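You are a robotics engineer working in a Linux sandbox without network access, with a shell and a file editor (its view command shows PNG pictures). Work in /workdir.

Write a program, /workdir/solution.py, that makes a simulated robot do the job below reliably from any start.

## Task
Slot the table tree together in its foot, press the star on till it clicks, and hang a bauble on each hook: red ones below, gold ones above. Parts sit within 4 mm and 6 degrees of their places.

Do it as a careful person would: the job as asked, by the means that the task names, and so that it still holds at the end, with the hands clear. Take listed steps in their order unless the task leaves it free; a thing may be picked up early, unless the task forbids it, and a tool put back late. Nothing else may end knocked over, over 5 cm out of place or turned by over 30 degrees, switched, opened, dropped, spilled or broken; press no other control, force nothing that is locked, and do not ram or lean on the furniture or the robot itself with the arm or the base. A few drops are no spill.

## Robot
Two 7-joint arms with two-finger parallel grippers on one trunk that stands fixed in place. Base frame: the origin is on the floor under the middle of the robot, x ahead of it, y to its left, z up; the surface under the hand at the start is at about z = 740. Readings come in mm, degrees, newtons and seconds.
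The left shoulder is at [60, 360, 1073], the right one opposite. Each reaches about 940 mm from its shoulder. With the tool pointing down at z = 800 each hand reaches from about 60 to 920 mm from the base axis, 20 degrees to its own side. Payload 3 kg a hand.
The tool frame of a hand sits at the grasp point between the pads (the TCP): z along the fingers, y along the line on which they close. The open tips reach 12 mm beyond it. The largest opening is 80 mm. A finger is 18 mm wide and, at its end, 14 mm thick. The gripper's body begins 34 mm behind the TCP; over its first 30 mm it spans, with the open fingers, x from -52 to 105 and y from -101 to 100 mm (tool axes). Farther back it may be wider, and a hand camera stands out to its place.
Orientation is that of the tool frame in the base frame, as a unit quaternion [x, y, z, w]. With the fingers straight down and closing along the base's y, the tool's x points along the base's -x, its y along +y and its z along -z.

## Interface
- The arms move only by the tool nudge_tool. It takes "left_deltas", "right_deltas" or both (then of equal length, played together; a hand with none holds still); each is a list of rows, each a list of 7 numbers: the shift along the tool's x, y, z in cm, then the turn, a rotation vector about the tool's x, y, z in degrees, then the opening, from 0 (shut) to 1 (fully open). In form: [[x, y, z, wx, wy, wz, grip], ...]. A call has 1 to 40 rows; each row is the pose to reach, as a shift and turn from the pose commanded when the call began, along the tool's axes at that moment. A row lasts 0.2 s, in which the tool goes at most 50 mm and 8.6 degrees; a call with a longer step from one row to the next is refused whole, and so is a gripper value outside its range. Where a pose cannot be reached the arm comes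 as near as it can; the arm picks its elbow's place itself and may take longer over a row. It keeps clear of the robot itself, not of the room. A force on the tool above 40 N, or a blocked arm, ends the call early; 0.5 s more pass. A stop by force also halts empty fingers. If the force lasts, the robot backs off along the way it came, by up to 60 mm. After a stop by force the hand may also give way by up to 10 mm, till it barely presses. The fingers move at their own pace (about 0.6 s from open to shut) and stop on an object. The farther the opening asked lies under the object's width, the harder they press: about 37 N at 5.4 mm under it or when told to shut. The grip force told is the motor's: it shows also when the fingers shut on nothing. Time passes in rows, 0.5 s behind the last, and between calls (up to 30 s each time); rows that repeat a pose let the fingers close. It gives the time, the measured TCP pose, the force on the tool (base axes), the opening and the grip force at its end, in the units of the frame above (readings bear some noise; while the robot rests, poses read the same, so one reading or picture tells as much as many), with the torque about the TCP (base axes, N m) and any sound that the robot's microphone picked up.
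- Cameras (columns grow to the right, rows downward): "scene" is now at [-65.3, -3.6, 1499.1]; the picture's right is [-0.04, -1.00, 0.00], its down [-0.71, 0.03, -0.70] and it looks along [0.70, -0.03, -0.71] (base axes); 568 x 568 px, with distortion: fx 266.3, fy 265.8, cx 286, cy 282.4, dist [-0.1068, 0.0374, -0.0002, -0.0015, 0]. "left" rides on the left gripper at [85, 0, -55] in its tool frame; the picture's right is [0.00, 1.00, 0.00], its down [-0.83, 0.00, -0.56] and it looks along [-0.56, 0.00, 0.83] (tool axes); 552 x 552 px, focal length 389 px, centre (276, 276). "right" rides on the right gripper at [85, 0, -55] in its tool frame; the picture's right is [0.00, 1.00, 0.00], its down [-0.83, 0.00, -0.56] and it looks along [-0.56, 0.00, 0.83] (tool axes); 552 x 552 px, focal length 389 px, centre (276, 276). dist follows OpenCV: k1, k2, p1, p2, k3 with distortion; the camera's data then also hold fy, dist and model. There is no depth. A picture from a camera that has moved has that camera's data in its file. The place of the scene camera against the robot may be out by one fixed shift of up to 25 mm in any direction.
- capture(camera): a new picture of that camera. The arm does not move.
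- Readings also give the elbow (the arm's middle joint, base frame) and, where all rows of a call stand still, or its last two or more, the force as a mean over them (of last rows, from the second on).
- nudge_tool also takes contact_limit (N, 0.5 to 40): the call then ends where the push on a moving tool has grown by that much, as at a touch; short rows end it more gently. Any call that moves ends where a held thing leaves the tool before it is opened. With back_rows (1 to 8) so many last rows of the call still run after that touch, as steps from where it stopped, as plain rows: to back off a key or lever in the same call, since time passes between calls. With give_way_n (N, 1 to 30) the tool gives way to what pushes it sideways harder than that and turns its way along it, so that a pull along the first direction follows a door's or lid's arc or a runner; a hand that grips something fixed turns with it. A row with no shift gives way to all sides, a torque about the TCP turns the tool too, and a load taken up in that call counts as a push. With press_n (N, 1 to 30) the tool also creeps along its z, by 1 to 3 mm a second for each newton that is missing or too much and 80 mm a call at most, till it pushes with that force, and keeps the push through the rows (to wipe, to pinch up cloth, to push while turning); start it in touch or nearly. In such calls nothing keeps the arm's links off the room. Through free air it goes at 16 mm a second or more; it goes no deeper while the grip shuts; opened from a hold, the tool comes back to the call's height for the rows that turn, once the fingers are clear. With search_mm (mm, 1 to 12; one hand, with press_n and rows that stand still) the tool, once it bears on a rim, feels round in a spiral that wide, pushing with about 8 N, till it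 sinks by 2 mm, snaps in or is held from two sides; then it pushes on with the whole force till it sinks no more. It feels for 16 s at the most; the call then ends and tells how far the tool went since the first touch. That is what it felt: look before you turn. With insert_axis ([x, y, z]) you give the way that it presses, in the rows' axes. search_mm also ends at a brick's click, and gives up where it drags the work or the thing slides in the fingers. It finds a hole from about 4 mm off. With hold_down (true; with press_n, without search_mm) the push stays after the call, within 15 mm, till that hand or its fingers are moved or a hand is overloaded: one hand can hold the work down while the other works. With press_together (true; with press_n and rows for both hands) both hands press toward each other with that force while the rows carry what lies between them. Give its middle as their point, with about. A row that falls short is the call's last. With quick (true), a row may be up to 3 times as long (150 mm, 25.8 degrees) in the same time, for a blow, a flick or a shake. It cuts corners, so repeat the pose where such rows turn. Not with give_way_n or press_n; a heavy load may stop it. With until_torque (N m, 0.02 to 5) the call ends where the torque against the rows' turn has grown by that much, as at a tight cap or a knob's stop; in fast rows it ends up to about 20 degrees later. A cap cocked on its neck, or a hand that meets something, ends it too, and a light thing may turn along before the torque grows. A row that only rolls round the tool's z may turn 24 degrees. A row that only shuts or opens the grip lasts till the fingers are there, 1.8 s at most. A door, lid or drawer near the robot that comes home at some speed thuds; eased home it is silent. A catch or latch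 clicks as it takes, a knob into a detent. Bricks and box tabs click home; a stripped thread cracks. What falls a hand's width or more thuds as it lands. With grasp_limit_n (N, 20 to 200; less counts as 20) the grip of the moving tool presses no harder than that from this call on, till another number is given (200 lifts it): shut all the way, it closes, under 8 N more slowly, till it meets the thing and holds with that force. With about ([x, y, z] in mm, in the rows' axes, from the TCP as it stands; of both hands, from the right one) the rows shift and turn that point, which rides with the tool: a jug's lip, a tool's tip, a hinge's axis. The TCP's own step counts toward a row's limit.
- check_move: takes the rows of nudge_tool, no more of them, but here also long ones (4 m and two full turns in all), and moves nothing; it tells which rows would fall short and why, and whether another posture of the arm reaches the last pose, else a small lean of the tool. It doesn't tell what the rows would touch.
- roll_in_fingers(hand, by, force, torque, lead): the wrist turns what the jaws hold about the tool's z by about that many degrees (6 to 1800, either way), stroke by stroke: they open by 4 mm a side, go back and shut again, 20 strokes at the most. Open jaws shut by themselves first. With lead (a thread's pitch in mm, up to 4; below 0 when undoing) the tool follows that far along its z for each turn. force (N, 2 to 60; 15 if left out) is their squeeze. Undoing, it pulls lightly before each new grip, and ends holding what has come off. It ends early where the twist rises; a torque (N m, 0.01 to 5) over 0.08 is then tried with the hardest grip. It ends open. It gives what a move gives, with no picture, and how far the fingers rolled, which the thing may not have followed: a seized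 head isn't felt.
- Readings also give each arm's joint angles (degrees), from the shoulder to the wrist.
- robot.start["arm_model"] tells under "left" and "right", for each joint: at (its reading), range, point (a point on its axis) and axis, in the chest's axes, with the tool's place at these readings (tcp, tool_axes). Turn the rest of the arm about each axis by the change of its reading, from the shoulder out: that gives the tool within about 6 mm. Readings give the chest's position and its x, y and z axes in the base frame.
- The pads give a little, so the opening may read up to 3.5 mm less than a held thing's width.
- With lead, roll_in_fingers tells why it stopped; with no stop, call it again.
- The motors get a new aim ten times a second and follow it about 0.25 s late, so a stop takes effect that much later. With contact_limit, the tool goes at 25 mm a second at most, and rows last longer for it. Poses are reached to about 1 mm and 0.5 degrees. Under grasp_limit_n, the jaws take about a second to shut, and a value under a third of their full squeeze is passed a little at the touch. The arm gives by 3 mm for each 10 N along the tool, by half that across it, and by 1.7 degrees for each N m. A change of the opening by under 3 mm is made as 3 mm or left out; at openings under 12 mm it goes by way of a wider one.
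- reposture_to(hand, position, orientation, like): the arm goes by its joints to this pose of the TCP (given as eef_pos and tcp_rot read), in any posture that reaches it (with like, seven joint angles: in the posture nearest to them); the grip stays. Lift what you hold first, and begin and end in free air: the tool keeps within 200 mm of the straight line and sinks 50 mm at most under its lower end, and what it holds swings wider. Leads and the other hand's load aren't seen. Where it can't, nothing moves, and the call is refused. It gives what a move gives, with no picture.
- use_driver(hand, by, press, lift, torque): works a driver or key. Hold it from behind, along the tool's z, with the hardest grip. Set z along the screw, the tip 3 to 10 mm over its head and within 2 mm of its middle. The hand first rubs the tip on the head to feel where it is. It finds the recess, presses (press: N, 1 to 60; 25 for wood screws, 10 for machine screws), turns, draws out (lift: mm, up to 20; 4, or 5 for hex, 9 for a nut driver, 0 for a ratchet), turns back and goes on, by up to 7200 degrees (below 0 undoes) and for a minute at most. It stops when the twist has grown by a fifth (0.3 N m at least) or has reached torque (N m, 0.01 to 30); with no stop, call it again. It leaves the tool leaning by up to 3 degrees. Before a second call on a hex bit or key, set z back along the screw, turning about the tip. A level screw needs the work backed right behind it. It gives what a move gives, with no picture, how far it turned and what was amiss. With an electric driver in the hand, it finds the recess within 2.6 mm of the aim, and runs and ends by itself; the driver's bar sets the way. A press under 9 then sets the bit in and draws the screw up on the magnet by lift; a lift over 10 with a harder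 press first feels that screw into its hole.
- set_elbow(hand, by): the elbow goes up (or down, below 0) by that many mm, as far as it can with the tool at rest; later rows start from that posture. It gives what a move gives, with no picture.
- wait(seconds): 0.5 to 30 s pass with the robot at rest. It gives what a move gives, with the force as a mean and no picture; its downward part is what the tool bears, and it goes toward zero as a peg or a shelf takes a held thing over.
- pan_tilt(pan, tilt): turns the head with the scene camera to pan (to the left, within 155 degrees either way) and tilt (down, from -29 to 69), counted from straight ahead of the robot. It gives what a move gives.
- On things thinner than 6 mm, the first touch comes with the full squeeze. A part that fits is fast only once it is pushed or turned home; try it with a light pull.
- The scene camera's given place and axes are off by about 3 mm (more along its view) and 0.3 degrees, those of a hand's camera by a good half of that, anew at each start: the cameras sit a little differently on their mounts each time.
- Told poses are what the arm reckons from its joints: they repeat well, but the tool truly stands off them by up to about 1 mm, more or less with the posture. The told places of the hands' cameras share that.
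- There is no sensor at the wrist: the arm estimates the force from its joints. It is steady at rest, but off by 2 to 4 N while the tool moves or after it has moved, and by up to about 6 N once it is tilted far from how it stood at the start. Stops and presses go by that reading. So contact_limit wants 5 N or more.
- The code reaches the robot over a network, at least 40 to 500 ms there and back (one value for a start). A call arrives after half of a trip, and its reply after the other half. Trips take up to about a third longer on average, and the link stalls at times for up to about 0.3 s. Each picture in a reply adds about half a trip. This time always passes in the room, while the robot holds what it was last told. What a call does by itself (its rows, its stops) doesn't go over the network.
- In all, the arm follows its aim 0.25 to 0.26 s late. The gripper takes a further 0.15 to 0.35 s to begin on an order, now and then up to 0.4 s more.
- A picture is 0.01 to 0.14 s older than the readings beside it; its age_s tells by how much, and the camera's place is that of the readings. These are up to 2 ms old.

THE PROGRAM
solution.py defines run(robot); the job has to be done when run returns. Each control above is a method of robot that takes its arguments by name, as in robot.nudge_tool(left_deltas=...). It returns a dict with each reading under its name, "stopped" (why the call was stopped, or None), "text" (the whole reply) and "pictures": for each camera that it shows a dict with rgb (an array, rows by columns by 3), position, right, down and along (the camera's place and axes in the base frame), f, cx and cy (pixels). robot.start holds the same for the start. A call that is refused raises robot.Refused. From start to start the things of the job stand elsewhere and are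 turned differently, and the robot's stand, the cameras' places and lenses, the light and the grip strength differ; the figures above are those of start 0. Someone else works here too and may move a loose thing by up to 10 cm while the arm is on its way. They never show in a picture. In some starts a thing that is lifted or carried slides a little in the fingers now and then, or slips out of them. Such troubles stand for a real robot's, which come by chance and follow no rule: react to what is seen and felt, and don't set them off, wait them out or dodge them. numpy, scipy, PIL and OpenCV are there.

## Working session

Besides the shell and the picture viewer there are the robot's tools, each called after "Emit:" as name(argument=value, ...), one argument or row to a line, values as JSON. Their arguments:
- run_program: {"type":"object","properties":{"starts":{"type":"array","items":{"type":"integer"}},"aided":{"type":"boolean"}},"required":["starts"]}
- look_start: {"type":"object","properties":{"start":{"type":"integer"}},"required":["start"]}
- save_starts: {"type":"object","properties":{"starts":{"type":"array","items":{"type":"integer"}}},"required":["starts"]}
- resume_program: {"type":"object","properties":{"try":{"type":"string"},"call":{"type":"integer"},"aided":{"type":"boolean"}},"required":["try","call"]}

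Start 0 reads:
time_s: 0.0
left_eef_pos: [510.0, 203.6, 1104.5]
left_tcp_rot: [0.0, 1.0, 0.0, 0.0]
left_force: [0.0, 0.0, 0.0]
left_torque: [0.0, 0.0, 0.0]
left_gripper_width: 80.0
left_finger_force: 0.0
left_joint angles: [11.4, -13.8, 7.3, 128.7, 1.9, 65.0, 17.6]
left_elbow: [62.0, 349.1, 1398.8]
right_eef_pos: [425.6, -287.6, 1094.6]
right_tcp_rot: [0.0, 1.0, 0.0, 0.0]
right_force: [0.0, 0.0, 0.0]
right_torque: [0.0, 0.0, 0.0]
right_gripper_width: 80.0
right_finger_force: 0.0
right_joint angles: [5.1, -32.5, 5.5, 146.6, 3.2, 65.9, 8.4]
right_elbow: [-40.9, -360.8, 1384.0]
chest position: [-0.0, -0.0, 1073.0]
chest axes: [[1.0, 0.0, 0.0], [0.0, 1.0, 0.0], [0.0, 0.0, 1.0]]
head pan, tilt: [-2.1, 45.2]
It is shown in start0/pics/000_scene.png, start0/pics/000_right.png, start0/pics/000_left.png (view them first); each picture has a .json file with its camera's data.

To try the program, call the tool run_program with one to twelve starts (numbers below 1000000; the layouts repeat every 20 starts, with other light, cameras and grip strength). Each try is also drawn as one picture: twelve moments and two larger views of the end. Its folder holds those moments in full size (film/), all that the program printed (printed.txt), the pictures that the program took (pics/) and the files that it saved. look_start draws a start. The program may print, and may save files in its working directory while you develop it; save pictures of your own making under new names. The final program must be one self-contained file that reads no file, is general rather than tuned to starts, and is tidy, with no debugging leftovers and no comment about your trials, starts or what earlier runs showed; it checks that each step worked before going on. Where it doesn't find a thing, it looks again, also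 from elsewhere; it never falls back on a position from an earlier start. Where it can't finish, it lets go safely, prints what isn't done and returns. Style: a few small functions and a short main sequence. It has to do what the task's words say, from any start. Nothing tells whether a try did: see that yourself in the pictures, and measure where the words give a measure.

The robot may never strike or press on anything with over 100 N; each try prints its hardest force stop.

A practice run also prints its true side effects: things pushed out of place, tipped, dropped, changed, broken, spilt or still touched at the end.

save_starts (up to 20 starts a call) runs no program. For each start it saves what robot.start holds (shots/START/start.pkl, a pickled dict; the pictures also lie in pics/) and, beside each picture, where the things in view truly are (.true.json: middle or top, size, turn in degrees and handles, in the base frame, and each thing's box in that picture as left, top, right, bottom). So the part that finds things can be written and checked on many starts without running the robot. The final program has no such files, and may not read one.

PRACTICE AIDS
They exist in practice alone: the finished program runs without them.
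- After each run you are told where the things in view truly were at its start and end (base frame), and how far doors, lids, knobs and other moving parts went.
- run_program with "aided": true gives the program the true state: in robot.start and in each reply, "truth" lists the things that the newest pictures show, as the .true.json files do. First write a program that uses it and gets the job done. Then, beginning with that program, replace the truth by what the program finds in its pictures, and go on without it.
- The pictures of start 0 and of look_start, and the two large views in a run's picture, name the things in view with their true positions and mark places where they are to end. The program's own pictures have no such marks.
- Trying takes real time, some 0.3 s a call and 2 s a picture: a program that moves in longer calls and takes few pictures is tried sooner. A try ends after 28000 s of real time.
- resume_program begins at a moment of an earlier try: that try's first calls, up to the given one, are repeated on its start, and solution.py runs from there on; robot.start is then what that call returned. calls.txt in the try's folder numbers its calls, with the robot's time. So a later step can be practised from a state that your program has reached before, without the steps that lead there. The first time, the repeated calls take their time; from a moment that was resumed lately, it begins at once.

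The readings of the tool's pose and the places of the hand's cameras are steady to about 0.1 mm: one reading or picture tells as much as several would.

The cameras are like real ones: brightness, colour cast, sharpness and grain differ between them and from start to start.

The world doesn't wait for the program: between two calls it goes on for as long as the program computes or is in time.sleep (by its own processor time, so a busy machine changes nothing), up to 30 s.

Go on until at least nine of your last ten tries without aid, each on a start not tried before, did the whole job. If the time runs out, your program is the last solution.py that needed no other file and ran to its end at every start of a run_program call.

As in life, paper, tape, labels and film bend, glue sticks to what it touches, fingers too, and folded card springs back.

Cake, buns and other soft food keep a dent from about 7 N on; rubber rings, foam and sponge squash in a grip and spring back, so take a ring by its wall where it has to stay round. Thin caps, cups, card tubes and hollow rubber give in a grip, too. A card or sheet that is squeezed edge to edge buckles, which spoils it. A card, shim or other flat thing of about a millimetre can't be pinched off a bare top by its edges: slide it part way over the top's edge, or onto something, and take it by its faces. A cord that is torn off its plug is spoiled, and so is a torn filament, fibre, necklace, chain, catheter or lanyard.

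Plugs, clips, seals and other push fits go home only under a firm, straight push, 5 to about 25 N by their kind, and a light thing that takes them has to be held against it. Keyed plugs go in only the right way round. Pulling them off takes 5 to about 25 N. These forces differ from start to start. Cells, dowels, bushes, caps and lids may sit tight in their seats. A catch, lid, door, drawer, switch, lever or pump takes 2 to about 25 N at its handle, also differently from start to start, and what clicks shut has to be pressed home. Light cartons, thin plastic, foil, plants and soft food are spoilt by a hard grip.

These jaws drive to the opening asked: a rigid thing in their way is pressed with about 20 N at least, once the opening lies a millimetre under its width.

```bash
cd /workdir; ls -laR . | head -50; for f in start0/pics/*.json; do echo $f; cat $f; echo; done; nproc; free -g; python3 -c "import sys, cv2, scipy, numpy; print(sys.version, cv2.__version__, scipy.__version__, numpy.__version__)"
```

```text
.:
total 16
drwxr-xr-x  4 agent agent 4096 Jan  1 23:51 .
drwxr-xr-x 22 root  root  4096 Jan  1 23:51 ..
drwxr-xr-x  2 agent agent 4096 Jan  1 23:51 pics
drwxr-xr-x  3 agent agent 4096 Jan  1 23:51 start0

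./pics:
total 8
drwxr-xr-x 2 agent agent 4096 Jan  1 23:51 .
drwxr-xr-x 4 agent agent 4096 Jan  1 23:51 ..

./start0:
total 12
drwxr-xr-x 3 agent agent 4096 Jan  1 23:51 .
drwxr-xr-x 4 agent agent 4096 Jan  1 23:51 ..
drwxr-xr-x 2 agent agent 4096 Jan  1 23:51 pics

./start0/pics:
total 1412
drwxr-xr-x 2 agent agent   4096 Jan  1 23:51 .
drwxr-xr-x 3 agent agent   4096 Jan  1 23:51 ..
-rw-r--r-- 1 agent agent    194 Jan  1  1970 000_left.json
-rw-r--r-- 1 agent agent 418991 Jan  1  1970 000_left.png
-rw-r--r-- 1 agent agent    195 Jan  1  1970 000_right.json
-rw-r--r-- 1 agent agent 481298 Jan  1  1970 000_right.png
-rw-r--r-- 1 agent agent    276 Jan  1  1970 000_scene.json
-rw-r--r-- 1 agent agent 518811 Jan  1  1970 000_scene.png
start0/pics/000_left.json
{"position": [425.4, 203.7, 1159.0], "right": [0.0012, 1.0, 0.0006], "down": [0.8263, -0.0013, 0.5632], "along": [0.5632, -0.0002, -0.8263], "f": 388.9, "cx": 276.0, "cy": 276.0, "age_s": 0.037}
start0/pics/000_right.json
{"position": [341.2, -287.2, 1149.1], "right": [0.0009, 1.0, 0.0003], "down": [0.8263, -0.0008, 0.5633], "along": [0.5633, -0.0003, -0.8263], "f": 388.9, "cx": 276.0, "cy": 276.0, "age_s": 0.028}
start0/pics/000_scene.json
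{"position": [-65.3, -3.6, 1499.1], "right": [-0.0363, -0.9993, 0.0], "down": [-0.7089, 0.0257, -0.7048], "along": [0.7044, -0.0256, -0.7094], "f": 266.3, "cx": 286.0, "cy": 282.4, "fy": 265.8, "dist": [-0.1068, 0.0374, -0.0002, -0.0015, 0], "model": "radial", "age_s": 0.032}
2
               total        used        free      shared  buff/cache   available
Mem:               3           0           3           0           0           3
Swap:              0           0           0
3.13.15 (main, Aug  5 2026, 12:25:43) [GCC 15.3.0] 4.12.0 1.16.1 2.3.5
```

View /workdir/start0/pics/000_scene.png

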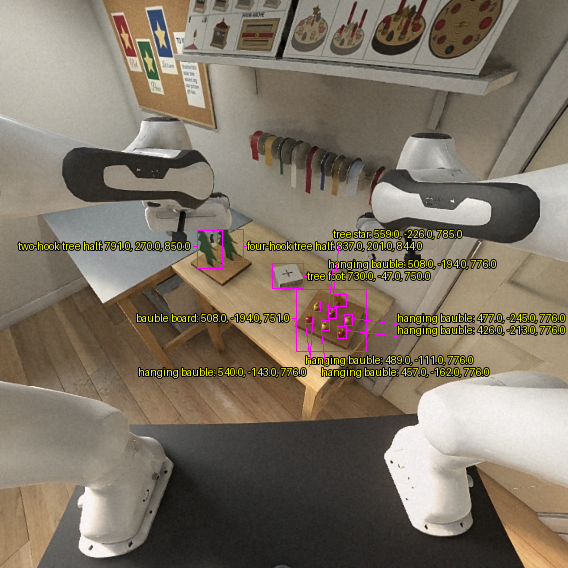

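View /workdir/start0/pics/000_right.png

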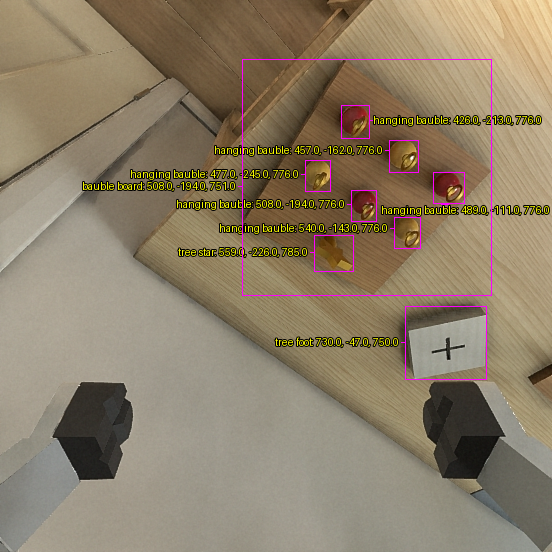

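View /workdir/start0/pics/000_left.png

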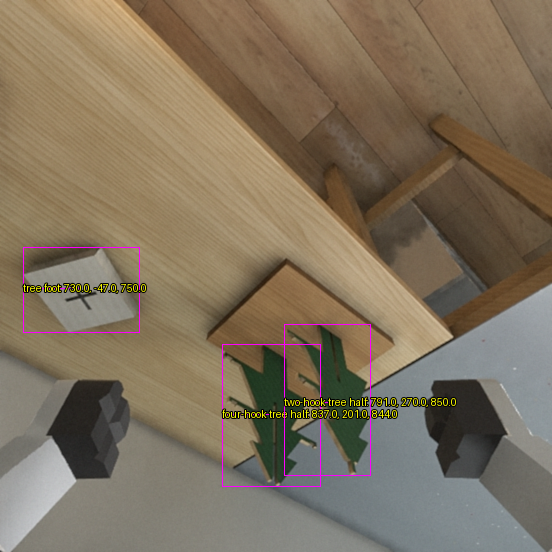

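Emit:
save_starts(
  starts=[0,1,2,3,4,5,6,7,8,9,10,11,12,13,14,15,16,17,18,19],
)

```text
shots/0: start.pkl, pics/000_scene.true.json, pics/000_right.true.json, pics/000_left.true.json
shots/1: start.pkl, pics/000_scene.true.json, pics/000_right.true.json, pics/000_left.true.json
shots/2: start.pkl, pics/000_scene.true.json, pics/000_right.true.json, pics/000_left.true.json
shots/3: start.pkl, pics/000_scene.true.json, pics/000_right.true.json, pics/000_left.true.json
shots/4: start.pkl, pics/000_scene.true.json, pics/000_right.true.json, pics/000_left.true.json
shots/5: start.pkl, pics/000_scene.true.json, pics/000_right.true.json, pics/000_left.true.json
shots/6: start.pkl, pics/000_scene.true.json, pics/000_right.true.json, pics/000_left.true.json
shots/7: start.pkl, pics/000_scene.true.json, pics/000_right.true.json, pics/000_left.true.json
shots/8: start.pkl, pics/000_scene.true.json, pics/000_right.true.json, pics/000_left.true.json
shots/9: start.pkl, pics/000_scene.true.json, pics/000_right.true.json, pics/000_left.true.json
shots/10: start.pkl, pics/000_scene.true.json, pics/000_right.true.json, pics/000_left.true.json
shots/11: start.pkl, pics/000_scene.true.json, pics/000_right.true.json, pics/000_left.true.json
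shots/12: start.pkl, pics/000_scene.true.json, pics/000_right.true.json, pics/000_left.true.json
shots/13: start.pkl, pics/000_scene.true.json, pics/000_right.true.json, pics/000_left.true.json
shots/14: start.pkl, pics/000_scene.true.json, pics/000_right.true.json, pics/000_left.true.json
shots/15: start.pkl, pics/000_scene.true.json, pics/000_right.true.json, pics/000_left.true.json
shots/16: start.pkl, pics/000_scene.true.json, pics/000_right.true.json, pics/000_left.true.json
shots/17: start.pkl, pics/000_scene.true.json, pics/000_right.true.json, pics/000_left.true.json
shots/18: start.pkl, pics/000_scene.true.json, pics/000_right.true.json, pics/000_left.true.json
shots/19: start.pkl, pics/000_scene.true.json, pics/000_right.true.json, pics/000_left.true.json
```

Emit:
look_start(
  start=1,
)

```text
time_s: 0.0
left_eef_pos: [585.9, 278.1, 1016.5]
left_tcp_rot: [0.0, 1.0, -0.001, 0.0]
left_force: [0.0, 0.0, 0.0]
left_torque: [0.0, 0.0, 0.0]
left_gripper_width: 80.1
left_finger_force: 0.0
left_joint angles: [6.1, 0.9, 2.8, 126.0, 0.0, 53.1, 8.9]
left_elbow: [146.1, 346.9, 1388.0]
right_eef_pos: [560.2, -317.6, 1104.0]
right_tcp_rot: [0.0, 1.0, 0.0, 0.0]
right_force: [0.0, 0.0, 0.0]
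right_torque: [0.0, 0.0, 0.0]
right_gripper_width: 80.1
right_finger_force: 0.1
right_joint angles: [1.2, -9.2, 3.5, 124.1, 0.6, 65.0, 4.4]
right_elbow: [91.0, -354.1, 1398.0]
chest position: [0.1, 0.1, 1073.0]
chest axes: [[1.0, 0.0, 0.0], [0.0, 1.0, 0.0], [0.0, 0.0, 1.0]]
head pan, tilt: [-5.7, 49.7]
pictures: runs/002_start1/pics/000_scene.png, runs/002_start1/pics/000_right.png, runs/002_start1/pics/000_left.png
```

```bash
cd /workdir; ls; ls shots/0 shots/0/pics; cat shots/0/pics/000_scene.true.json; echo; python3 -c "
import pickle
d=pickle.load(open('shots/0/start.pkl','rb'))
for k,v in d.items():
    if k=='pictures':
        for c,p in v.items(): print(c,{a:(b if a!='rgb' else b.shape) for a,b in p.items()})
    else: print(k,':',v)
"
```

```text
pics
runs
shots
start0
shots/0:
pics
start.pkl

shots/0/pics:
000_left.json
000_left.png
000_left.true.json
000_right.json
000_right.png
000_right.true.json
000_scene.json
000_scene.png
000_scene.true.json
{"time_s": 0.0, "things": [{"name": "tree foot", "centre": [730.0, -47.0, 750.0], "size": [100.0, 100.0, 21.0], "yaw": -164.0, "tilt": 0, "foot_top_z": [740.0, 761.0], "box": [272, 263, 303, 288]}, {"name": "four-hook tree half", "centre": [837.0, 201.0, 844.0], "size": [167.0, 5.0, 200.0], "yaw": -131.0, "tilt": 0, "foot_top_z": [744.0, 944.0], "box": [217, 229, 243, 261]}, {"name": "two-hook tree half", "centre": [791.0, 270.0, 850.0], "size": [146.0, 5.0, 212.0], "yaw": -131.0, "tilt": 0, "foot_top_z": [744.0, 956.0], "box": [197, 230, 222, 268]}, {"name": "hanging bauble", "centre": [489.0, -111.0, 776.0], "size": [26.0, 26.0, 46.0], "yaw": -122.0, "tilt": 0, "foot_top_z": [753.0, 800.0], "box": [305, 313, 313, 323]}, {"name": "hanging bauble", "centre": [508.0, -194.0, 776.0], "size": [26.0, 26.0, 46.0], "yaw":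 -122.0, "tilt": 0, "foot_top_z": [753.0, 800.0], "box": [328, 308, 336, 318]}, {"name": "hanging bauble", "centre": [457.0, -162.0, 776.0], "size": [26.0, 26.0, 46.0], "yaw": -122.0, "tilt": 0, "foot_top_z": [753.0, 800.0], "box": [321, 320, 329, 330]}, {"name": "hanging bauble", "centre": [540.0, -143.0, 776.0], "size": [26.0, 26.0, 46.0], "yaw": -122.0, "tilt": 0, "foot_top_z": [753.0, 800.0], "box": [313, 301, 320, 311]}, {"name": "hanging bauble", "centre": [426.0, -213.0, 776.0], "size": [26.0, 26.0, 46.0], "yaw": -122.0, "tilt": 0, "foot_top_z": [753.0, 800.0], "box": [337, 326, 346, 338]}, {"name": "hanging bauble", "centre": [477.0, -245.0, 776.0], "size": [26.0, 26.0, 46.0], "yaw": -122.0, "tilt": 0, "foot_top_z": [753.0, 800.0], "box": [344, 314, 352, 325]}, {"name": "tree star", "centre": [559.0, -226.0, 785.0], "size": [14.0, 46.0, 58.0], "yaw": 148.0, "tilt": 0, "foot_top_z": [756.0, 814.0], "box": [333, 294, 346, 306]}, {"name": "bauble board", "centre": [508.0, -194.0, 751.0], "size": [190.0, 190.0, 22.0], "yaw": -122.0, "tilt": 0, "foot_top_z": [740.0, 762.0], "box": [296, 289, 366, 351]}]}
stopped : None
text : time_s: 0.0
left_eef_pos: [510.0, 203.6, 1104.5]
left_tcp_rot: [0.0, 1.0, 0.0, 0.0]
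left_force: [0.0, 0.0, 0.0]
left_torque: [0.0, 0.0, 0.0]
left_gripper_width: 80.0
left_finger_force: 0.0
left_joint angles: [11.4, -13.8, 7.3, 128.7, 1.9, 65.0, 17.6]
left_elbow: [62.0, 349.1, 1398.8]
right_eef_pos: [425.6, -287.6, 1094.6]
right_tcp_rot: [0.0, 1.0, 0.0, 0.0]
right_force: [0.0, 0.0, 0.0]
right_torque: [0.0, 0.0, 0.0]
right_gripper_width: 80.0
right_finger_force: 0.0
right_joint angles: [5.1, -32.5, 5.5, 146.6, 3.2, 65.9, 8.4]
right_elbow: [-40.9, -360.8, 1384.0]
chest position: [-0.0, -0.0, 1073.0]
chest axes: [[1.0, 0.0, 0.0], [0.0, 1.0, 0.0], [0.0, 0.0, 1.0]]
head pan, tilt: [-2.1, 45.2]
time_s : 0.0
left_eef_pos : [510.0, 203.6, 1104.5]
left_tcp_rot : [0.0, 1.0, 0.0, 0.0]
left_force : [0.0, 0.0, 0.0]
left_torque : [0.0, 0.0, 0.0]
left_gripper_width : 80.0
left_finger_force : 0.0
left_joint angles : [11.4, -13.8, 7.3, 128.7, 1.9, 65.0, 17.6]
left_elbow : [62.0, 349.1, 1398.8]
right_eef_pos : [425.6, -287.6, 1094.6]
right_tcp_rot : [0.0, 1.0, 0.0, 0.0]
right_force : [0.0, 0.0, 0.0]
right_torque : [0.0, 0.0, 0.0]
right_gripper_width : 80.0
right_finger_force : 0.0
right_joint angles : [5.1, -32.5, 5.5, 146.6, 3.2, 65.9, 8.4]
right_elbow : [-40.9, -360.8, 1384.0]
chest position : [-0.0, -0.0, 1073.0]
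chest axes : [[1.0, 0.0, 0.0], [0.0, 1.0, 0.0], [0.0, 0.0, 1.0]]
head pan, tilt : [-2.1, 45.2]
scene {'position': array([ -65.3,   -3.6, 1499.1]), 'right': array([-0.0363, -0.9993,  0.    ]), 'down': array([-0.7089,  0.0257, -0.7048]), 'along': array([ 0.7044, -0.0256, -0.7094]), 'f': 266.3, 'cx': 286.0, 'cy': 282.4, 'fy': 265.8, 'dist': array([-0.1068,  0.0374, -0.0002, -0.0015,  0.    ]), 'model': 'radial', 'age_s': 0.032, 'rgb': (568, 568, 3)}
right {'position': array([ 341.2, -287.2, 1149.1]), 'right': array([9.e-04, 1.e+00, 3.e-04]), 'down': array([ 8.263e-01, -8.000e-04,  5.633e-01]), 'along': array([ 5.633e-01, -3.000e-04, -8.263e-01]), 'f': 388.9, 'cx': 276.0, 'cy': 276.0, 'age_s': 0.028, 'rgb': (552, 552, 3)}
left {'position': array([ 425.4,  203.7, 1159. ]), 'right': array([1.2e-03, 1.0e+00, 6.0e-04]), 'down': array([ 0.8263, -0.0013,  0.5632]), 'along': array([ 5.632e-01, -2.000e-04, -8.263e-01]), 'f': 388.9, 'cx': 276.0, 'cy': 276.0, 'age_s': 0.037, 'rgb': (552, 552, 3)}
arm_model : {'left': {'at': [11.4, -13.75, 7.27, 128.72, 1.9, 64.97, 17.61], 'range': [[-164.0, 164.0], [-99.0, 99.0], [-164.0, 164.0], [6.0, 174.0], [-164.0, 164.0], [-33.0, 179.0], [-209.0, 119.0]], 'point': [[60.0, 360.0, 0.0], [60.0, 360.0, 0.0], [-13.6, 374.8, 306.9], [62.2, 348.9, 326.4], [426.2, 230.2, 238.4], [426.2, 230.2, 238.4], [510.0, 203.6, 131.4]], 'axis': [[0.0, 0.0, -1.0], [0.1976, 0.9803, 0.0], [0.233, -0.047, -0.9713], [0.3165, 0.9481, 0.0301], [-0.8632, 0.2747, 0.4236], [0.3032, 0.9529, 0.0], [0.0005, -0.0001, 1.0]], 'slides': [False, False, False, False, False, False, False], 'tcp': [509.9, 203.6, 31.4], 'tool_axes': [[-1.0, 0.0007, 0.0005], [0.0007, 1.0, 0.0001], [-0.0005, 0.0001, -1.0]]}, 'right': {'at': [5.11, -32.5, 5.45, 146.58, 3.2, 65.86, 8.43], 'range': [[-164.0,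 164.0], [-99.0, 99.0], [-164.0, 164.0], [6.0, 174.0], [-164.0, 164.0], [-33.0, 179.0], [-209.0, 119.0]], 'point': [[60.0, -360.0, 0.0], [60.0, -360.0, 0.0], [-109.1, -375.1, 266.5], [-40.8, -361.2, 310.6], [338.5, -300.5, 228.6], [338.5, -300.5, 228.6], [425.5, -287.6, 121.6]], 'axis': [[0.0, 0.0, 1.0], [-0.0891, 0.996, 0.0], [-0.5352, -0.0479, 0.8434], [-0.1686, 0.9844, -0.051], [0.9026, 0.1333, -0.4093], [-0.1462, 0.9893, -0.0001], [-0.0003, -0.0001, -1.0]], 'slides': [False, False, False, False, False, False, False], 'tcp': [425.5, -287.6, 21.6], 'tool_axes': [[-1.0, 0.0005, 0.0003], [0.0005, 1.0, -0.0001], [-0.0003, -0.0001, -1.0]]}}
```

View /workdir/runs/002_start1/pics/000_scene.png

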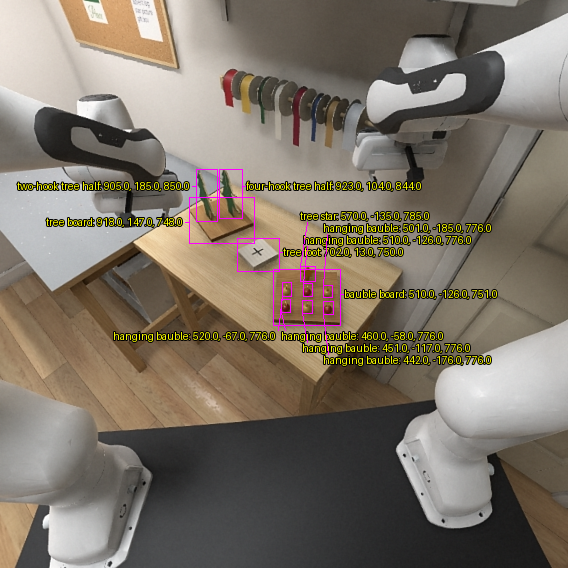

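```bash
cd /workdir; cat > tab.py <<'E'
import json,pickle,glob
for s in range(20):
    th={}
    bs={}
    for c in ['scene','left','right']:
        for t in json.load(open(f'shots/{s}/pics/000_{c}.true.json'))['things']:
            if t['name']=='hanging bauble': bs[tuple(t['centre'])]=t
            else: th[t['name']]=t
    d=pickle.load(open(f'shots/{s}/start.pkl','rb'))
    print('---',s,d['left_eef_pos'],d['right_eef_pos'],d['head pan, tilt'], d['chest position'], d['pictures']['scene']['position'], d['pictures']['scene']['f'], d['pictures']['left']['f'],d['pictures']['left']['rgb'].shape)
    for k,t in sorted(th.items()): print('  ',k,t['centre'],t['size'],t['yaw'],t['tilt'],t['foot_top_z'], {a:b for a,b in t.items() if a not in('name','centre','size','yaw','tilt','foot_top_z','box')} or '')
    print('   baubles',len(bs),[(k,t['yaw']) for k,t in bs.items()][:2], set(tuple(t['size']) for t in bs.values()))
E
python3 tab.py
python3 - <<'E'
from PIL import Image
W=Image.new('RGB',(5*400,4*400))
for s in range(20):
    im=Image.open(f'/workdir/shots/{s}/pics/000_scene.png').crop((134,110,434,410)).resize((400,400),Image.LANCZOS)
    W.paste(im,((s%5)*400,(s//5)*400))
W.save('/workdir/pics/all_scene.png')
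E
```

```text
--- 0 [510.0, 203.6, 1104.5] [425.6, -287.6, 1094.6] [-2.1, 45.2] [-0.0, -0.0, 1073.0] [ -65.3   -3.6 1499.1] 266.3 388.9 (552, 552, 3)
   bauble board [508.0, -194.0, 751.0] [190.0, 190.0, 22.0] -122.0 0 [740.0, 762.0] 
   four-hook tree half [837.0, 201.0, 844.0] [167.0, 5.0, 200.0] -131.0 0 [744.0, 944.0] 
   tree foot [730.0, -47.0, 750.0] [100.0, 100.0, 21.0] -164.0 0 [740.0, 761.0] 
   tree star [559.0, -226.0, 785.0] [14.0, 46.0, 58.0] 148.0 0 [756.0, 814.0] 
   two-hook tree half [791.0, 270.0, 850.0] [146.0, 5.0, 212.0] -131.0 0 [744.0, 956.0] 
   baubles 6 [((489.0, -111.0, 776.0), -122.0), ((508.0, -194.0, 776.0), -122.0)] {(26.0, 26.0, 46.0)}
--- 1 [585.9, 278.1, 1016.5] [560.2, -317.6, 1104.0] [-5.7, 49.7] [0.1, 0.1, 1073.0] [ -70.9   -9.2 1491.5] 313.2 388.9 (552, 552, 3)
   bauble board [510.0, -126.0, 751.0] [190.0, 190.0, 22.0] -99.0 0 [740.0, 762.0] 
   four-hook tree half [923.0, 104.0, 844.0] [167.0, 5.0, 200.0] -153.0 0 [744.0, 944.0] 
   tree board [918.0, 147.0, 748.0] [210.0, 170.0, 16.0] -153.0 0 [740.0, 756.0] 
   tree foot [702.0, 13.0, 750.0] [100.0, 100.0, 21.0] -148.0 0 [740.0, 761.0] 
   tree star [570.0, -135.0, 785.0] [14.0, 46.0, 58.0] 171.0 0 [756.0, 814.0] 
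   two-hook tree half [905.0, 185.0, 850.0] [146.0, 5.0, 212.0] -153.0 0 [744.0, 956.0] 
   baubles 6 [((460.0, -58.0, 776.0), -99.0), ((510.0, -126.0, 776.0), -99.0)] {(26.0, 26.0, 46.0)}
--- 2 [636.6, 238.6, 1044.8] [457.1, -161.7, 1051.0] [-5.6, 40.8] [0.0, 0.0, 1073.0] [ -61.2  -10.2 1506.7] 240.1 388.9 (552, 552, 3)
   bauble board [493.0, -134.0, 751.0] [190.0, 190.0, 22.0] -129.0 0 [740.0, 762.0] 
   four-hook tree half [789.0, 175.0, 844.0] [167.0, 5.0, 200.0] -149.0 0 [744.0, 944.0] 
   tree board [782.0, 218.0, 748.0] [210.0, 170.0, 16.0] -149.0 0 [740.0, 756.0] 
   tree foot [706.0, 0.0, 750.0] [100.0, 100.0, 21.0] -141.0 0 [740.0, 761.0] 
   tree star [539.0, -172.0, 785.0] [14.0, 46.0, 58.0] 141.0 0 [756.0, 814.0] 
   two-hook tree half [766.0, 255.0, 850.0] [146.0, 5.0, 212.0] -149.0 0 [744.0, 956.0] 
   baubles 6 [((485.0, -49.0, 776.0), -129.0), ((493.0, -134.0, 776.0), -129.0)] {(26.0, 26.0, 46.0)}
--- 3 [603.7, 224.2, 1029.5] [534.4, -245.2, 1085.6] [4.9, 48.7] [-0.1, 0.1, 1073.0] [ -69.6    8.  1493. ] 317.8 388.9 (552, 552, 3)
   bauble board [445.0, -125.0, 751.0] [190.0, 190.0, 22.0] -119.0 0 [740.0, 762.0] 
   four-hook tree half [846.0, 214.0, 844.0] [167.0, 5.0, 200.0] -116.0 0 [744.0, 944.0] 
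   tree board [818.0, 246.0, 748.0] [210.0, 170.0, 16.0] -116.0 0 [740.0, 756.0] 
   tree foot [754.0, 6.0, 750.0] [100.0, 100.0, 21.0] -130.0 0 [740.0, 761.0] 
   tree star [497.0, -155.0, 785.0] [14.0, 46.0, 58.0] 151.0 0 [756.0, 814.0] 
   two-hook tree half [784.0, 268.0, 850.0] [146.0, 5.0, 212.0] -116.0 0 [744.0, 956.0] 
   baubles 6 [((422.0, -43.0, 776.0), -119.0), ((445.0, -125.0, 776.0), -119.0)] {(26.0, 26.0, 46.0)}
--- 4 [664.2, 184.8, 1054.9] [499.2, -273.4, 1073.4] [-2.9, 48.5] [-0.0, 0.1, 1072.9] [ -69.2   -4.7 1493.4] 255.1 388.9 (552, 552, 3)
   bauble board [577.0, -175.0, 751.0] [190.0, 190.0, 22.0] -154.0 0 [740.0, 762.0] 
   four-hook tree half [858.0, 118.0, 844.0] [167.0, 5.0, 200.0] -167.0 0 [744.0, 944.0] 
   tree board [865.0, 161.0, 748.0] [210.0, 170.0, 16.0] -167.0 0 [740.0, 756.0] 
   tree foot [722.0, 8.0, 750.0] [100.0, 100.0, 21.0] -146.0 0 [740.0, 761.0] 
   tree star [604.0, -229.0, 785.0] [14.0, 46.0, 58.0] 116.0 0 [756.0, 814.0] 
   two-hook tree half [861.0, 201.0, 850.0] [146.0, 5.0, 212.0] -167.0 0 [744.0, 956.0] 
   baubles 6 [((605.0, -95.0, 776.0), -154.0), ((577.0, -175.0, 776.0), -154.0)] {(26.0, 26.0, 46.0)}
--- 5 [606.1, 296.5, 1056.6] [440.7, -202.3, 1044.5] [-4.9, 49.3] [-0.0, -0.0, 1073.2] [ -70.3   -8.  1492.2] 321.6 388.9 (552, 552, 3)
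   bauble board [479.0, -108.0, 751.0] [190.0, 190.0, 22.0] -150.0 0 [740.0, 762.0] 
   four-hook tree half [871.0, 138.0, 844.0] [167.0, 5.0, 200.0] -164.0 0 [744.0, 944.0] 
   tree board [875.0, 180.0, 748.0] [210.0, 170.0, 16.0] -164.0 0 [740.0, 756.0] 
   tree foot [700.0, 18.0, 750.0] [100.0, 100.0, 21.0] -148.0 0 [740.0, 761.0] 
   tree star [508.0, -160.0, 785.0] [14.0, 46.0, 58.0] 120.0 0 [756.0, 814.0] 
   two-hook tree half [869.0, 220.0, 850.0] [146.0, 5.0, 212.0] -164.0 0 [744.0, 956.0] 
   baubles 6 [((501.0, -26.0, 776.0), -150.0), ((479.0, -108.0, 776.0), -150.0)] {(26.0, 26.0, 46.0)}
--- 6 [639.4, 203.1, 1093.3] [457.8, -249.5, 1065.0] [-12.0, 45.5] [0.2, -0.0, 1073.1] [ -67.8  -20.5 1498.4] 257.5 388.9 (552, 552, 3)
   bauble board [538.0, -136.0, 751.0] [190.0, 190.0, 22.0] -120.0 0 [740.0, 762.0] 
   four-hook tree half [835.0, 122.0, 844.0] [167.0, 5.0, 200.0] -165.0 0 [744.0, 944.0] 
   tree board [840.0, 165.0, 748.0] [210.0, 170.0, 16.0] -165.0 0 [740.0, 756.0] 
   tree foot [709.0, -24.0, 750.0] [100.0, 100.0, 21.0] -155.0 0 [740.0, 761.0] 
   tree star [590.0, -166.0, 785.0] [14.0, 46.0, 58.0] 150.0 0 [756.0, 814.0] 
   two-hook tree half [835.0, 205.0, 850.0] [146.0, 5.0, 212.0] -165.0 0 [744.0, 956.0] 
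   baubles 6 [((515.0, -54.0, 776.0), -120.0), ((538.0, -136.0, 776.0), -120.0)] {(26.0, 26.0, 46.0)}
--- 7 [662.3, 184.9, 1104.8] [439.9, -206.1, 1061.4] [-1.8, 40.0] [-0.0, -0.0, 1072.9] [ -59.8   -3.2 1508.3] 259.1 388.9 (552, 552, 3)
   bauble board [549.0, -158.0, 751.0] [190.0, 190.0, 22.0] -118.0 0 [740.0, 762.0] 
   four-hook tree half [930.0, 74.0, 844.0] [167.0, 5.0, 200.0] -146.0 0 [744.0, 944.0] 
   tree board [922.0, 116.0, 748.0] [210.0, 170.0, 16.0] -146.0 0 [740.0, 756.0] 
   tree foot [677.0, 5.0, 750.0] [100.0, 100.0, 21.0] -114.0 0 [740.0, 761.0] 
   tree star [602.0, -186.0, 785.0] [14.0, 46.0, 58.0] 152.0 0 [756.0, 814.0] 
   two-hook tree half [904.0, 152.0, 850.0] [146.0, 5.0, 212.0] -146.0 0 [744.0, 956.0] 
   baubles 6 [((525.0, -77.0, 776.0), -118.0), ((549.0, -158.0, 776.0), -118.0)] {(26.0, 26.0, 46.0)}
--- 8 [623.4, 189.0, 1073.9] [459.2, -265.7, 1039.8] [-5.6, 42.2] [-0.0, -0.0, 1073.1] [ -62.6  -10.  1504.2] 316.1 388.9 (552, 552, 3)
   bauble board [426.0, -98.0, 751.0] [190.0, 190.0, 22.0] -133.0 0 [740.0, 762.0] 
   four-hook tree half [886.0, 95.0, 844.0] [167.0, 5.0, 200.0] -146.0 0 [744.0, 944.0] 
   tree board [877.0, 137.0, 748.0] [210.0, 170.0, 16.0] -146.0 0 [740.0, 756.0] 
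   tree foot [713.0, -28.0, 750.0] [100.0, 100.0, 21.0] -129.0 0 [740.0, 761.0] 
   tree star [470.0, -138.0, 785.0] [14.0, 46.0, 58.0] 137.0 0 [756.0, 814.0] 
   two-hook tree half [859.0, 173.0, 850.0] [146.0, 5.0, 212.0] -146.0 0 [744.0, 956.0] 
   baubles 6 [((422.0, -13.0, 776.0), -133.0), ((426.0, -98.0, 776.0), -133.0)] {(26.0, 26.0, 46.0)}
--- 9 [557.2, 212.2, 1041.6] [456.4, -249.5, 1043.3] [2.5, 38.8] [0.0, 0.1, 1073.0] [ -58.8    4.5 1510.4] 301.6 388.9 (552, 552, 3)
   bauble board [497.0, -133.0, 751.0] [190.0, 190.0, 22.0] -141.0 0 [740.0, 762.0] 
   four-hook tree half [926.0, 101.0, 844.0] [167.0, 5.0, 200.0] -127.0 0 [744.0, 944.0] 
   tree foot [733.0, 24.0, 750.0] [100.0, 100.0, 21.0] -152.0 0 [740.0, 761.0] 
   tree star [534.0, -179.0, 785.0] [14.0, 46.0, 58.0] 129.0 0 [756.0, 814.0] 
   two-hook tree half [875.0, 167.0, 850.0] [146.0, 5.0, 212.0] -127.0 0 [744.0, 956.0] 
   baubles 6 [((506.0, -48.0, 776.0), -141.0), ((497.0, -133.0, 776.0), -141.0)] {(26.0, 26.0, 46.0)}
--- 10 [599.8, 250.3, 1084.9] [445.9, -190.6, 1102.0] [11.5, 46.5] [-0.1, -0.1, 1073.0] [ -68.7   19.4 1496.7] 306.7 388.9 (552, 552, 3)
   bauble board [440.0, -107.0, 751.0] [190.0, 190.0, 22.0] -142.0 0 [740.0, 762.0] 
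   four-hook tree half [843.0, 180.0, 844.0] [167.0, 5.0, 200.0] -138.0 0 [744.0, 944.0] 
   tree board [828.0, 220.0, 748.0] [210.0, 170.0, 16.0] -138.0 0 [740.0, 756.0] 
   tree foot [728.0, -25.0, 750.0] [100.0, 100.0, 21.0] -120.0 0 [740.0, 761.0] 
   tree star [477.0, -154.0, 785.0] [14.0, 46.0, 58.0] 128.0 0 [756.0, 814.0] 
   two-hook tree half [806.0, 254.0, 850.0] [146.0, 5.0, 212.0] -138.0 0 [744.0, 956.0] 
   baubles 6 [((451.0, -23.0, 776.0), -142.0), ((440.0, -107.0, 776.0), -142.0)] {(26.0, 26.0, 46.0)}
--- 11 [554.5, 194.3, 1066.8] [561.8, -246.9, 1071.5] [-2.2, 39.9] [0.2, -0.3, 1073.1] [ -59.8   -4.  1508.4] 277.7 388.9 (552, 552, 3)
   bauble board [530.0, -173.0, 751.0] [190.0, 190.0, 22.0] -134.0 0 [740.0, 762.0] 
   four-hook tree half [944.0, 93.0, 844.0] [167.0, 5.0, 200.0] -105.0 0 [744.0, 944.0] 
   tree foot [728.0, -5.0, 750.0] [100.0, 100.0, 21.0] -158.0 0 [740.0, 761.0] 
   tree star [574.0, -214.0, 785.0] [14.0, 46.0, 58.0] 136.0 0 [756.0, 814.0] 
   two-hook tree half [872.0, 134.0, 850.0] [146.0, 5.0, 212.0] -105.0 0 [744.0, 956.0] 
   baubles 6 [((528.0, -88.0, 776.0), -134.0), ((530.0, -173.0, 776.0), -134.0)] {(26.0, 26.0, 46.0)}
--- 12 [584.2, 234.0, 1009.5] [522.6, -234.8, 1086.6] [-4.0, 51.5] [0.0, 0.1, 1072.9] [ -73.    -6.3 1488.6] 253.1 388.9 (552, 552, 3)
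   bauble board [475.0, -83.0, 751.0] [190.0, 190.0, 22.0] -134.0 0 [740.0, 762.0] 
   four-hook tree half [861.0, 140.0, 844.0] [167.0, 5.0, 200.0] -111.0 0 [744.0, 944.0] 
   tree board [829.0, 169.0, 748.0] [210.0, 170.0, 16.0] -111.0 0 [740.0, 756.0] 
   tree foot [701.0, -38.0, 750.0] [100.0, 100.0, 21.0] -162.0 0 [740.0, 761.0] 
   tree star [518.0, -125.0, 785.0] [14.0, 46.0, 58.0] 136.0 0 [756.0, 814.0] 
   two-hook tree half [794.0, 189.0, 850.0] [146.0, 5.0, 212.0] -111.0 0 [744.0, 956.0] 
   baubles 6 [((474.0, 2.0, 776.0), -134.0), ((475.0, -83.0, 776.0), -134.0)] {(26.0, 26.0, 46.0)}
--- 13 [528.5, 232.0, 1008.7] [485.6, -241.5, 1042.7] [-0.9, 45.0] [-0.0, 0.1, 1073.1] [ -65.    -1.5 1499.4] 246.7 388.9 (552, 552, 3)
   bauble board [512.0, -127.0, 751.0] [190.0, 190.0, 22.0] -115.0 0 [740.0, 762.0] 
   four-hook tree half [840.0, 127.0, 844.0] [167.0, 5.0, 200.0] -161.0 0 [744.0, 944.0] 
   tree board [842.0, 170.0, 748.0] [210.0, 170.0, 16.0] -161.0 0 [740.0, 756.0] 
   tree foot [679.0, -4.0, 750.0] [100.0, 100.0, 21.0] -113.0 0 [740.0, 761.0] 
   tree star [567.0, -153.0, 785.0] [14.0, 46.0, 58.0] 155.0 0 [756.0, 814.0] 
   two-hook tree half [834.0, 210.0, 850.0] [146.0, 5.0, 212.0] -161.0 0 [744.0, 956.0] 
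   baubles 6 [((484.0, -48.0, 776.0), -115.0), ((512.0, -127.0, 776.0), -115.0)] {(26.0, 26.0, 46.0)}
--- 14 [476.5, 233.5, 1016.9] [558.6, -325.8, 1079.2] [0.9, 48.0] [-0.0, 0.1, 1073.2] [-6.8400e+01  1.4000e+00  1.4943e+03] 313.8 388.9 (552, 552, 3)
   bauble board [538.0, -106.0, 751.0] [190.0, 190.0, 22.0] -145.0 0 [740.0, 762.0] 
   four-hook tree half [851.0, 168.0, 844.0] [167.0, 5.0, 200.0] -100.0 0 [744.0, 944.0] 
   tree board [814.0, 190.0, 748.0] [210.0, 170.0, 16.0] -100.0 0 [740.0, 756.0] 
   tree foot [723.0, -13.0, 750.0] [100.0, 100.0, 21.0] -137.0 0 [740.0, 761.0] 
   tree star [573.0, -155.0, 785.0] [14.0, 46.0, 58.0] 125.0 0 [756.0, 814.0] 
   two-hook tree half [776.0, 202.0, 850.0] [146.0, 5.0, 212.0] -100.0 0 [744.0, 956.0] 
   baubles 6 [((553.0, -22.0, 776.0), -145.0), ((538.0, -106.0, 776.0), -145.0)] {(26.0, 26.0, 46.0)}
--- 15 [594.4, 165.3, 1013.7] [551.9, -297.0, 1040.9] [1.0, 45.0] [0.1, 0.1, 1073.0] [ -65.     1.8 1499.3] 294.5 388.9 (552, 552, 3)
   bauble board [514.0, -157.0, 751.0] [190.0, 190.0, 22.0] -172.0 0 [740.0, 762.0] 
   four-hook tree half [865.0, 197.0, 844.0] [167.0, 5.0, 200.0] -105.0 0 [744.0, 944.0] 
   tree board [831.0, 223.0, 748.0] [210.0, 170.0, 16.0] -105.0 0 [740.0, 756.0] 
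   tree foot [741.0, 5.0, 750.0] [100.0, 100.0, 21.0] -133.0 0 [740.0, 761.0] 
   tree star [523.0, -217.0, 785.0] [14.0, 46.0, 58.0] 98.0 0 [756.0, 814.0] 
   two-hook tree half [793.0, 238.0, 850.0] [146.0, 5.0, 212.0] -105.0 0 [744.0, 956.0] 
   baubles 6 [((565.0, -89.0, 776.0), -172.0), ((514.0, -157.0, 776.0), -172.0)] {(26.0, 26.0, 46.0)}
--- 16 [625.2, 284.4, 1006.6] [477.0, -224.2, 1104.1] [-2.2, 50.7] [0.1, 0.2, 1073.0] [ -71.9   -3.5 1489.9] 294.4 388.9 (552, 552, 3)
   bauble board [563.0, -143.0, 751.0] [190.0, 190.0, 22.0] -149.0 0 [740.0, 762.0] 
   four-hook tree half [903.0, 86.0, 844.0] [167.0, 5.0, 200.0] -115.0 0 [744.0, 944.0] 
   tree board [874.0, 118.0, 748.0] [210.0, 170.0, 16.0] -115.0 0 [740.0, 756.0] 
   tree foot [673.0, 7.0, 750.0] [100.0, 100.0, 21.0] -137.0 0 [740.0, 761.0] 
   tree star [594.0, -195.0, 785.0] [14.0, 46.0, 58.0] 121.0 0 [756.0, 814.0] 
   two-hook tree half [840.0, 140.0, 850.0] [146.0, 5.0, 212.0] -115.0 0 [744.0, 956.0] 
   baubles 6 [((584.0, -61.0, 776.0), -149.0), ((563.0, -143.0, 776.0), -149.0)] {(26.0, 26.0, 46.0)}
--- 17 [642.0, 179.5, 1060.4] [553.0, -283.2, 1038.1] [-6.6, 35.2] [0.0, -0.0, 1072.8] [ -56.4  -12.5 1517.2] 256.4 388.9 (552, 552, 3)
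   bauble board [544.0, -221.0, 751.0] [190.0, 190.0, 22.0] -149.0 0 [740.0, 762.0] 
   four-hook tree half [836.0, 115.0, 844.0] [167.0, 5.0, 200.0] -135.0 0 [744.0, 944.0] 
   tree board [819.0, 155.0, 748.0] [210.0, 170.0, 16.0] -135.0 0 [740.0, 756.0] 
   tree foot [719.0, -28.0, 750.0] [100.0, 100.0, 21.0] -116.0 0 [740.0, 761.0] 
   tree star [575.0, -272.0, 785.0] [14.0, 46.0, 58.0] 121.0 0 [756.0, 814.0] 
   two-hook tree half [794.0, 187.0, 850.0] [146.0, 5.0, 212.0] -135.0 0 [744.0, 956.0] 
   baubles 6 [((564.0, -138.0, 776.0), -149.0), ((544.0, -221.0, 776.0), -149.0)] {(26.0, 26.0, 46.0)}
--- 18 [669.8, 172.2, 1018.9] [420.0, -243.8, 1020.8] [-8.8, 42.1] [0.1, 0.1, 1073.0] [ -63.1  -15.7 1504.5] 235.1 388.9 (552, 552, 3)
   bauble board [502.0, -182.0, 751.0] [190.0, 190.0, 22.0] -145.0 0 [740.0, 762.0] 
   four-hook tree half [910.0, 84.0, 844.0] [167.0, 5.0, 200.0] -115.0 0 [744.0, 944.0] 
   tree board [880.0, 115.0, 748.0] [210.0, 170.0, 16.0] -115.0 0 [740.0, 756.0] 
   tree foot [677.0, 27.0, 750.0] [100.0, 100.0, 21.0] -146.0 0 [740.0, 761.0] 
   tree star [537.0, -231.0, 785.0] [14.0, 46.0, 58.0] 125.0 0 [756.0, 814.0] 
   two-hook tree half [846.0, 137.0, 850.0] [146.0, 5.0, 212.0] -115.0 0 [744.0, 956.0] 
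   baubles 6 [((516.0, -98.0, 776.0), -145.0), ((502.0, -182.0, 776.0), -145.0)] {(26.0, 26.0, 46.0)}
--- 19 [458.5, 231.0, 1096.6] [458.5, -157.9, 1095.7] [1.6, 36.6] [0.1, 0.0, 1073.0] [ -56.8    3.1 1514.6] 267.5 388.9 (552, 552, 3)
   bauble board [548.0, -118.0, 751.0] [190.0, 190.0, 22.0] -133.0 0 [740.0, 762.0] 
   four-hook tree half [848.0, 162.0, 844.0] [167.0, 5.0, 200.0] -125.0 0 [744.0, 944.0] 
   tree foot [731.0, 2.0, 750.0] [100.0, 100.0, 21.0] -169.0 0 [740.0, 761.0] 
   tree star [592.0, -159.0, 785.0] [14.0, 46.0, 58.0] 137.0 0 [756.0, 814.0] 
   two-hook tree half [794.0, 225.0, 850.0] [146.0, 5.0, 212.0] -125.0 0 [744.0, 956.0] 
   baubles 6 [((545.0, -33.0, 776.0), -133.0), ((548.0, -118.0, 776.0), -133.0)] {(26.0, 26.0, 46.0)}
```

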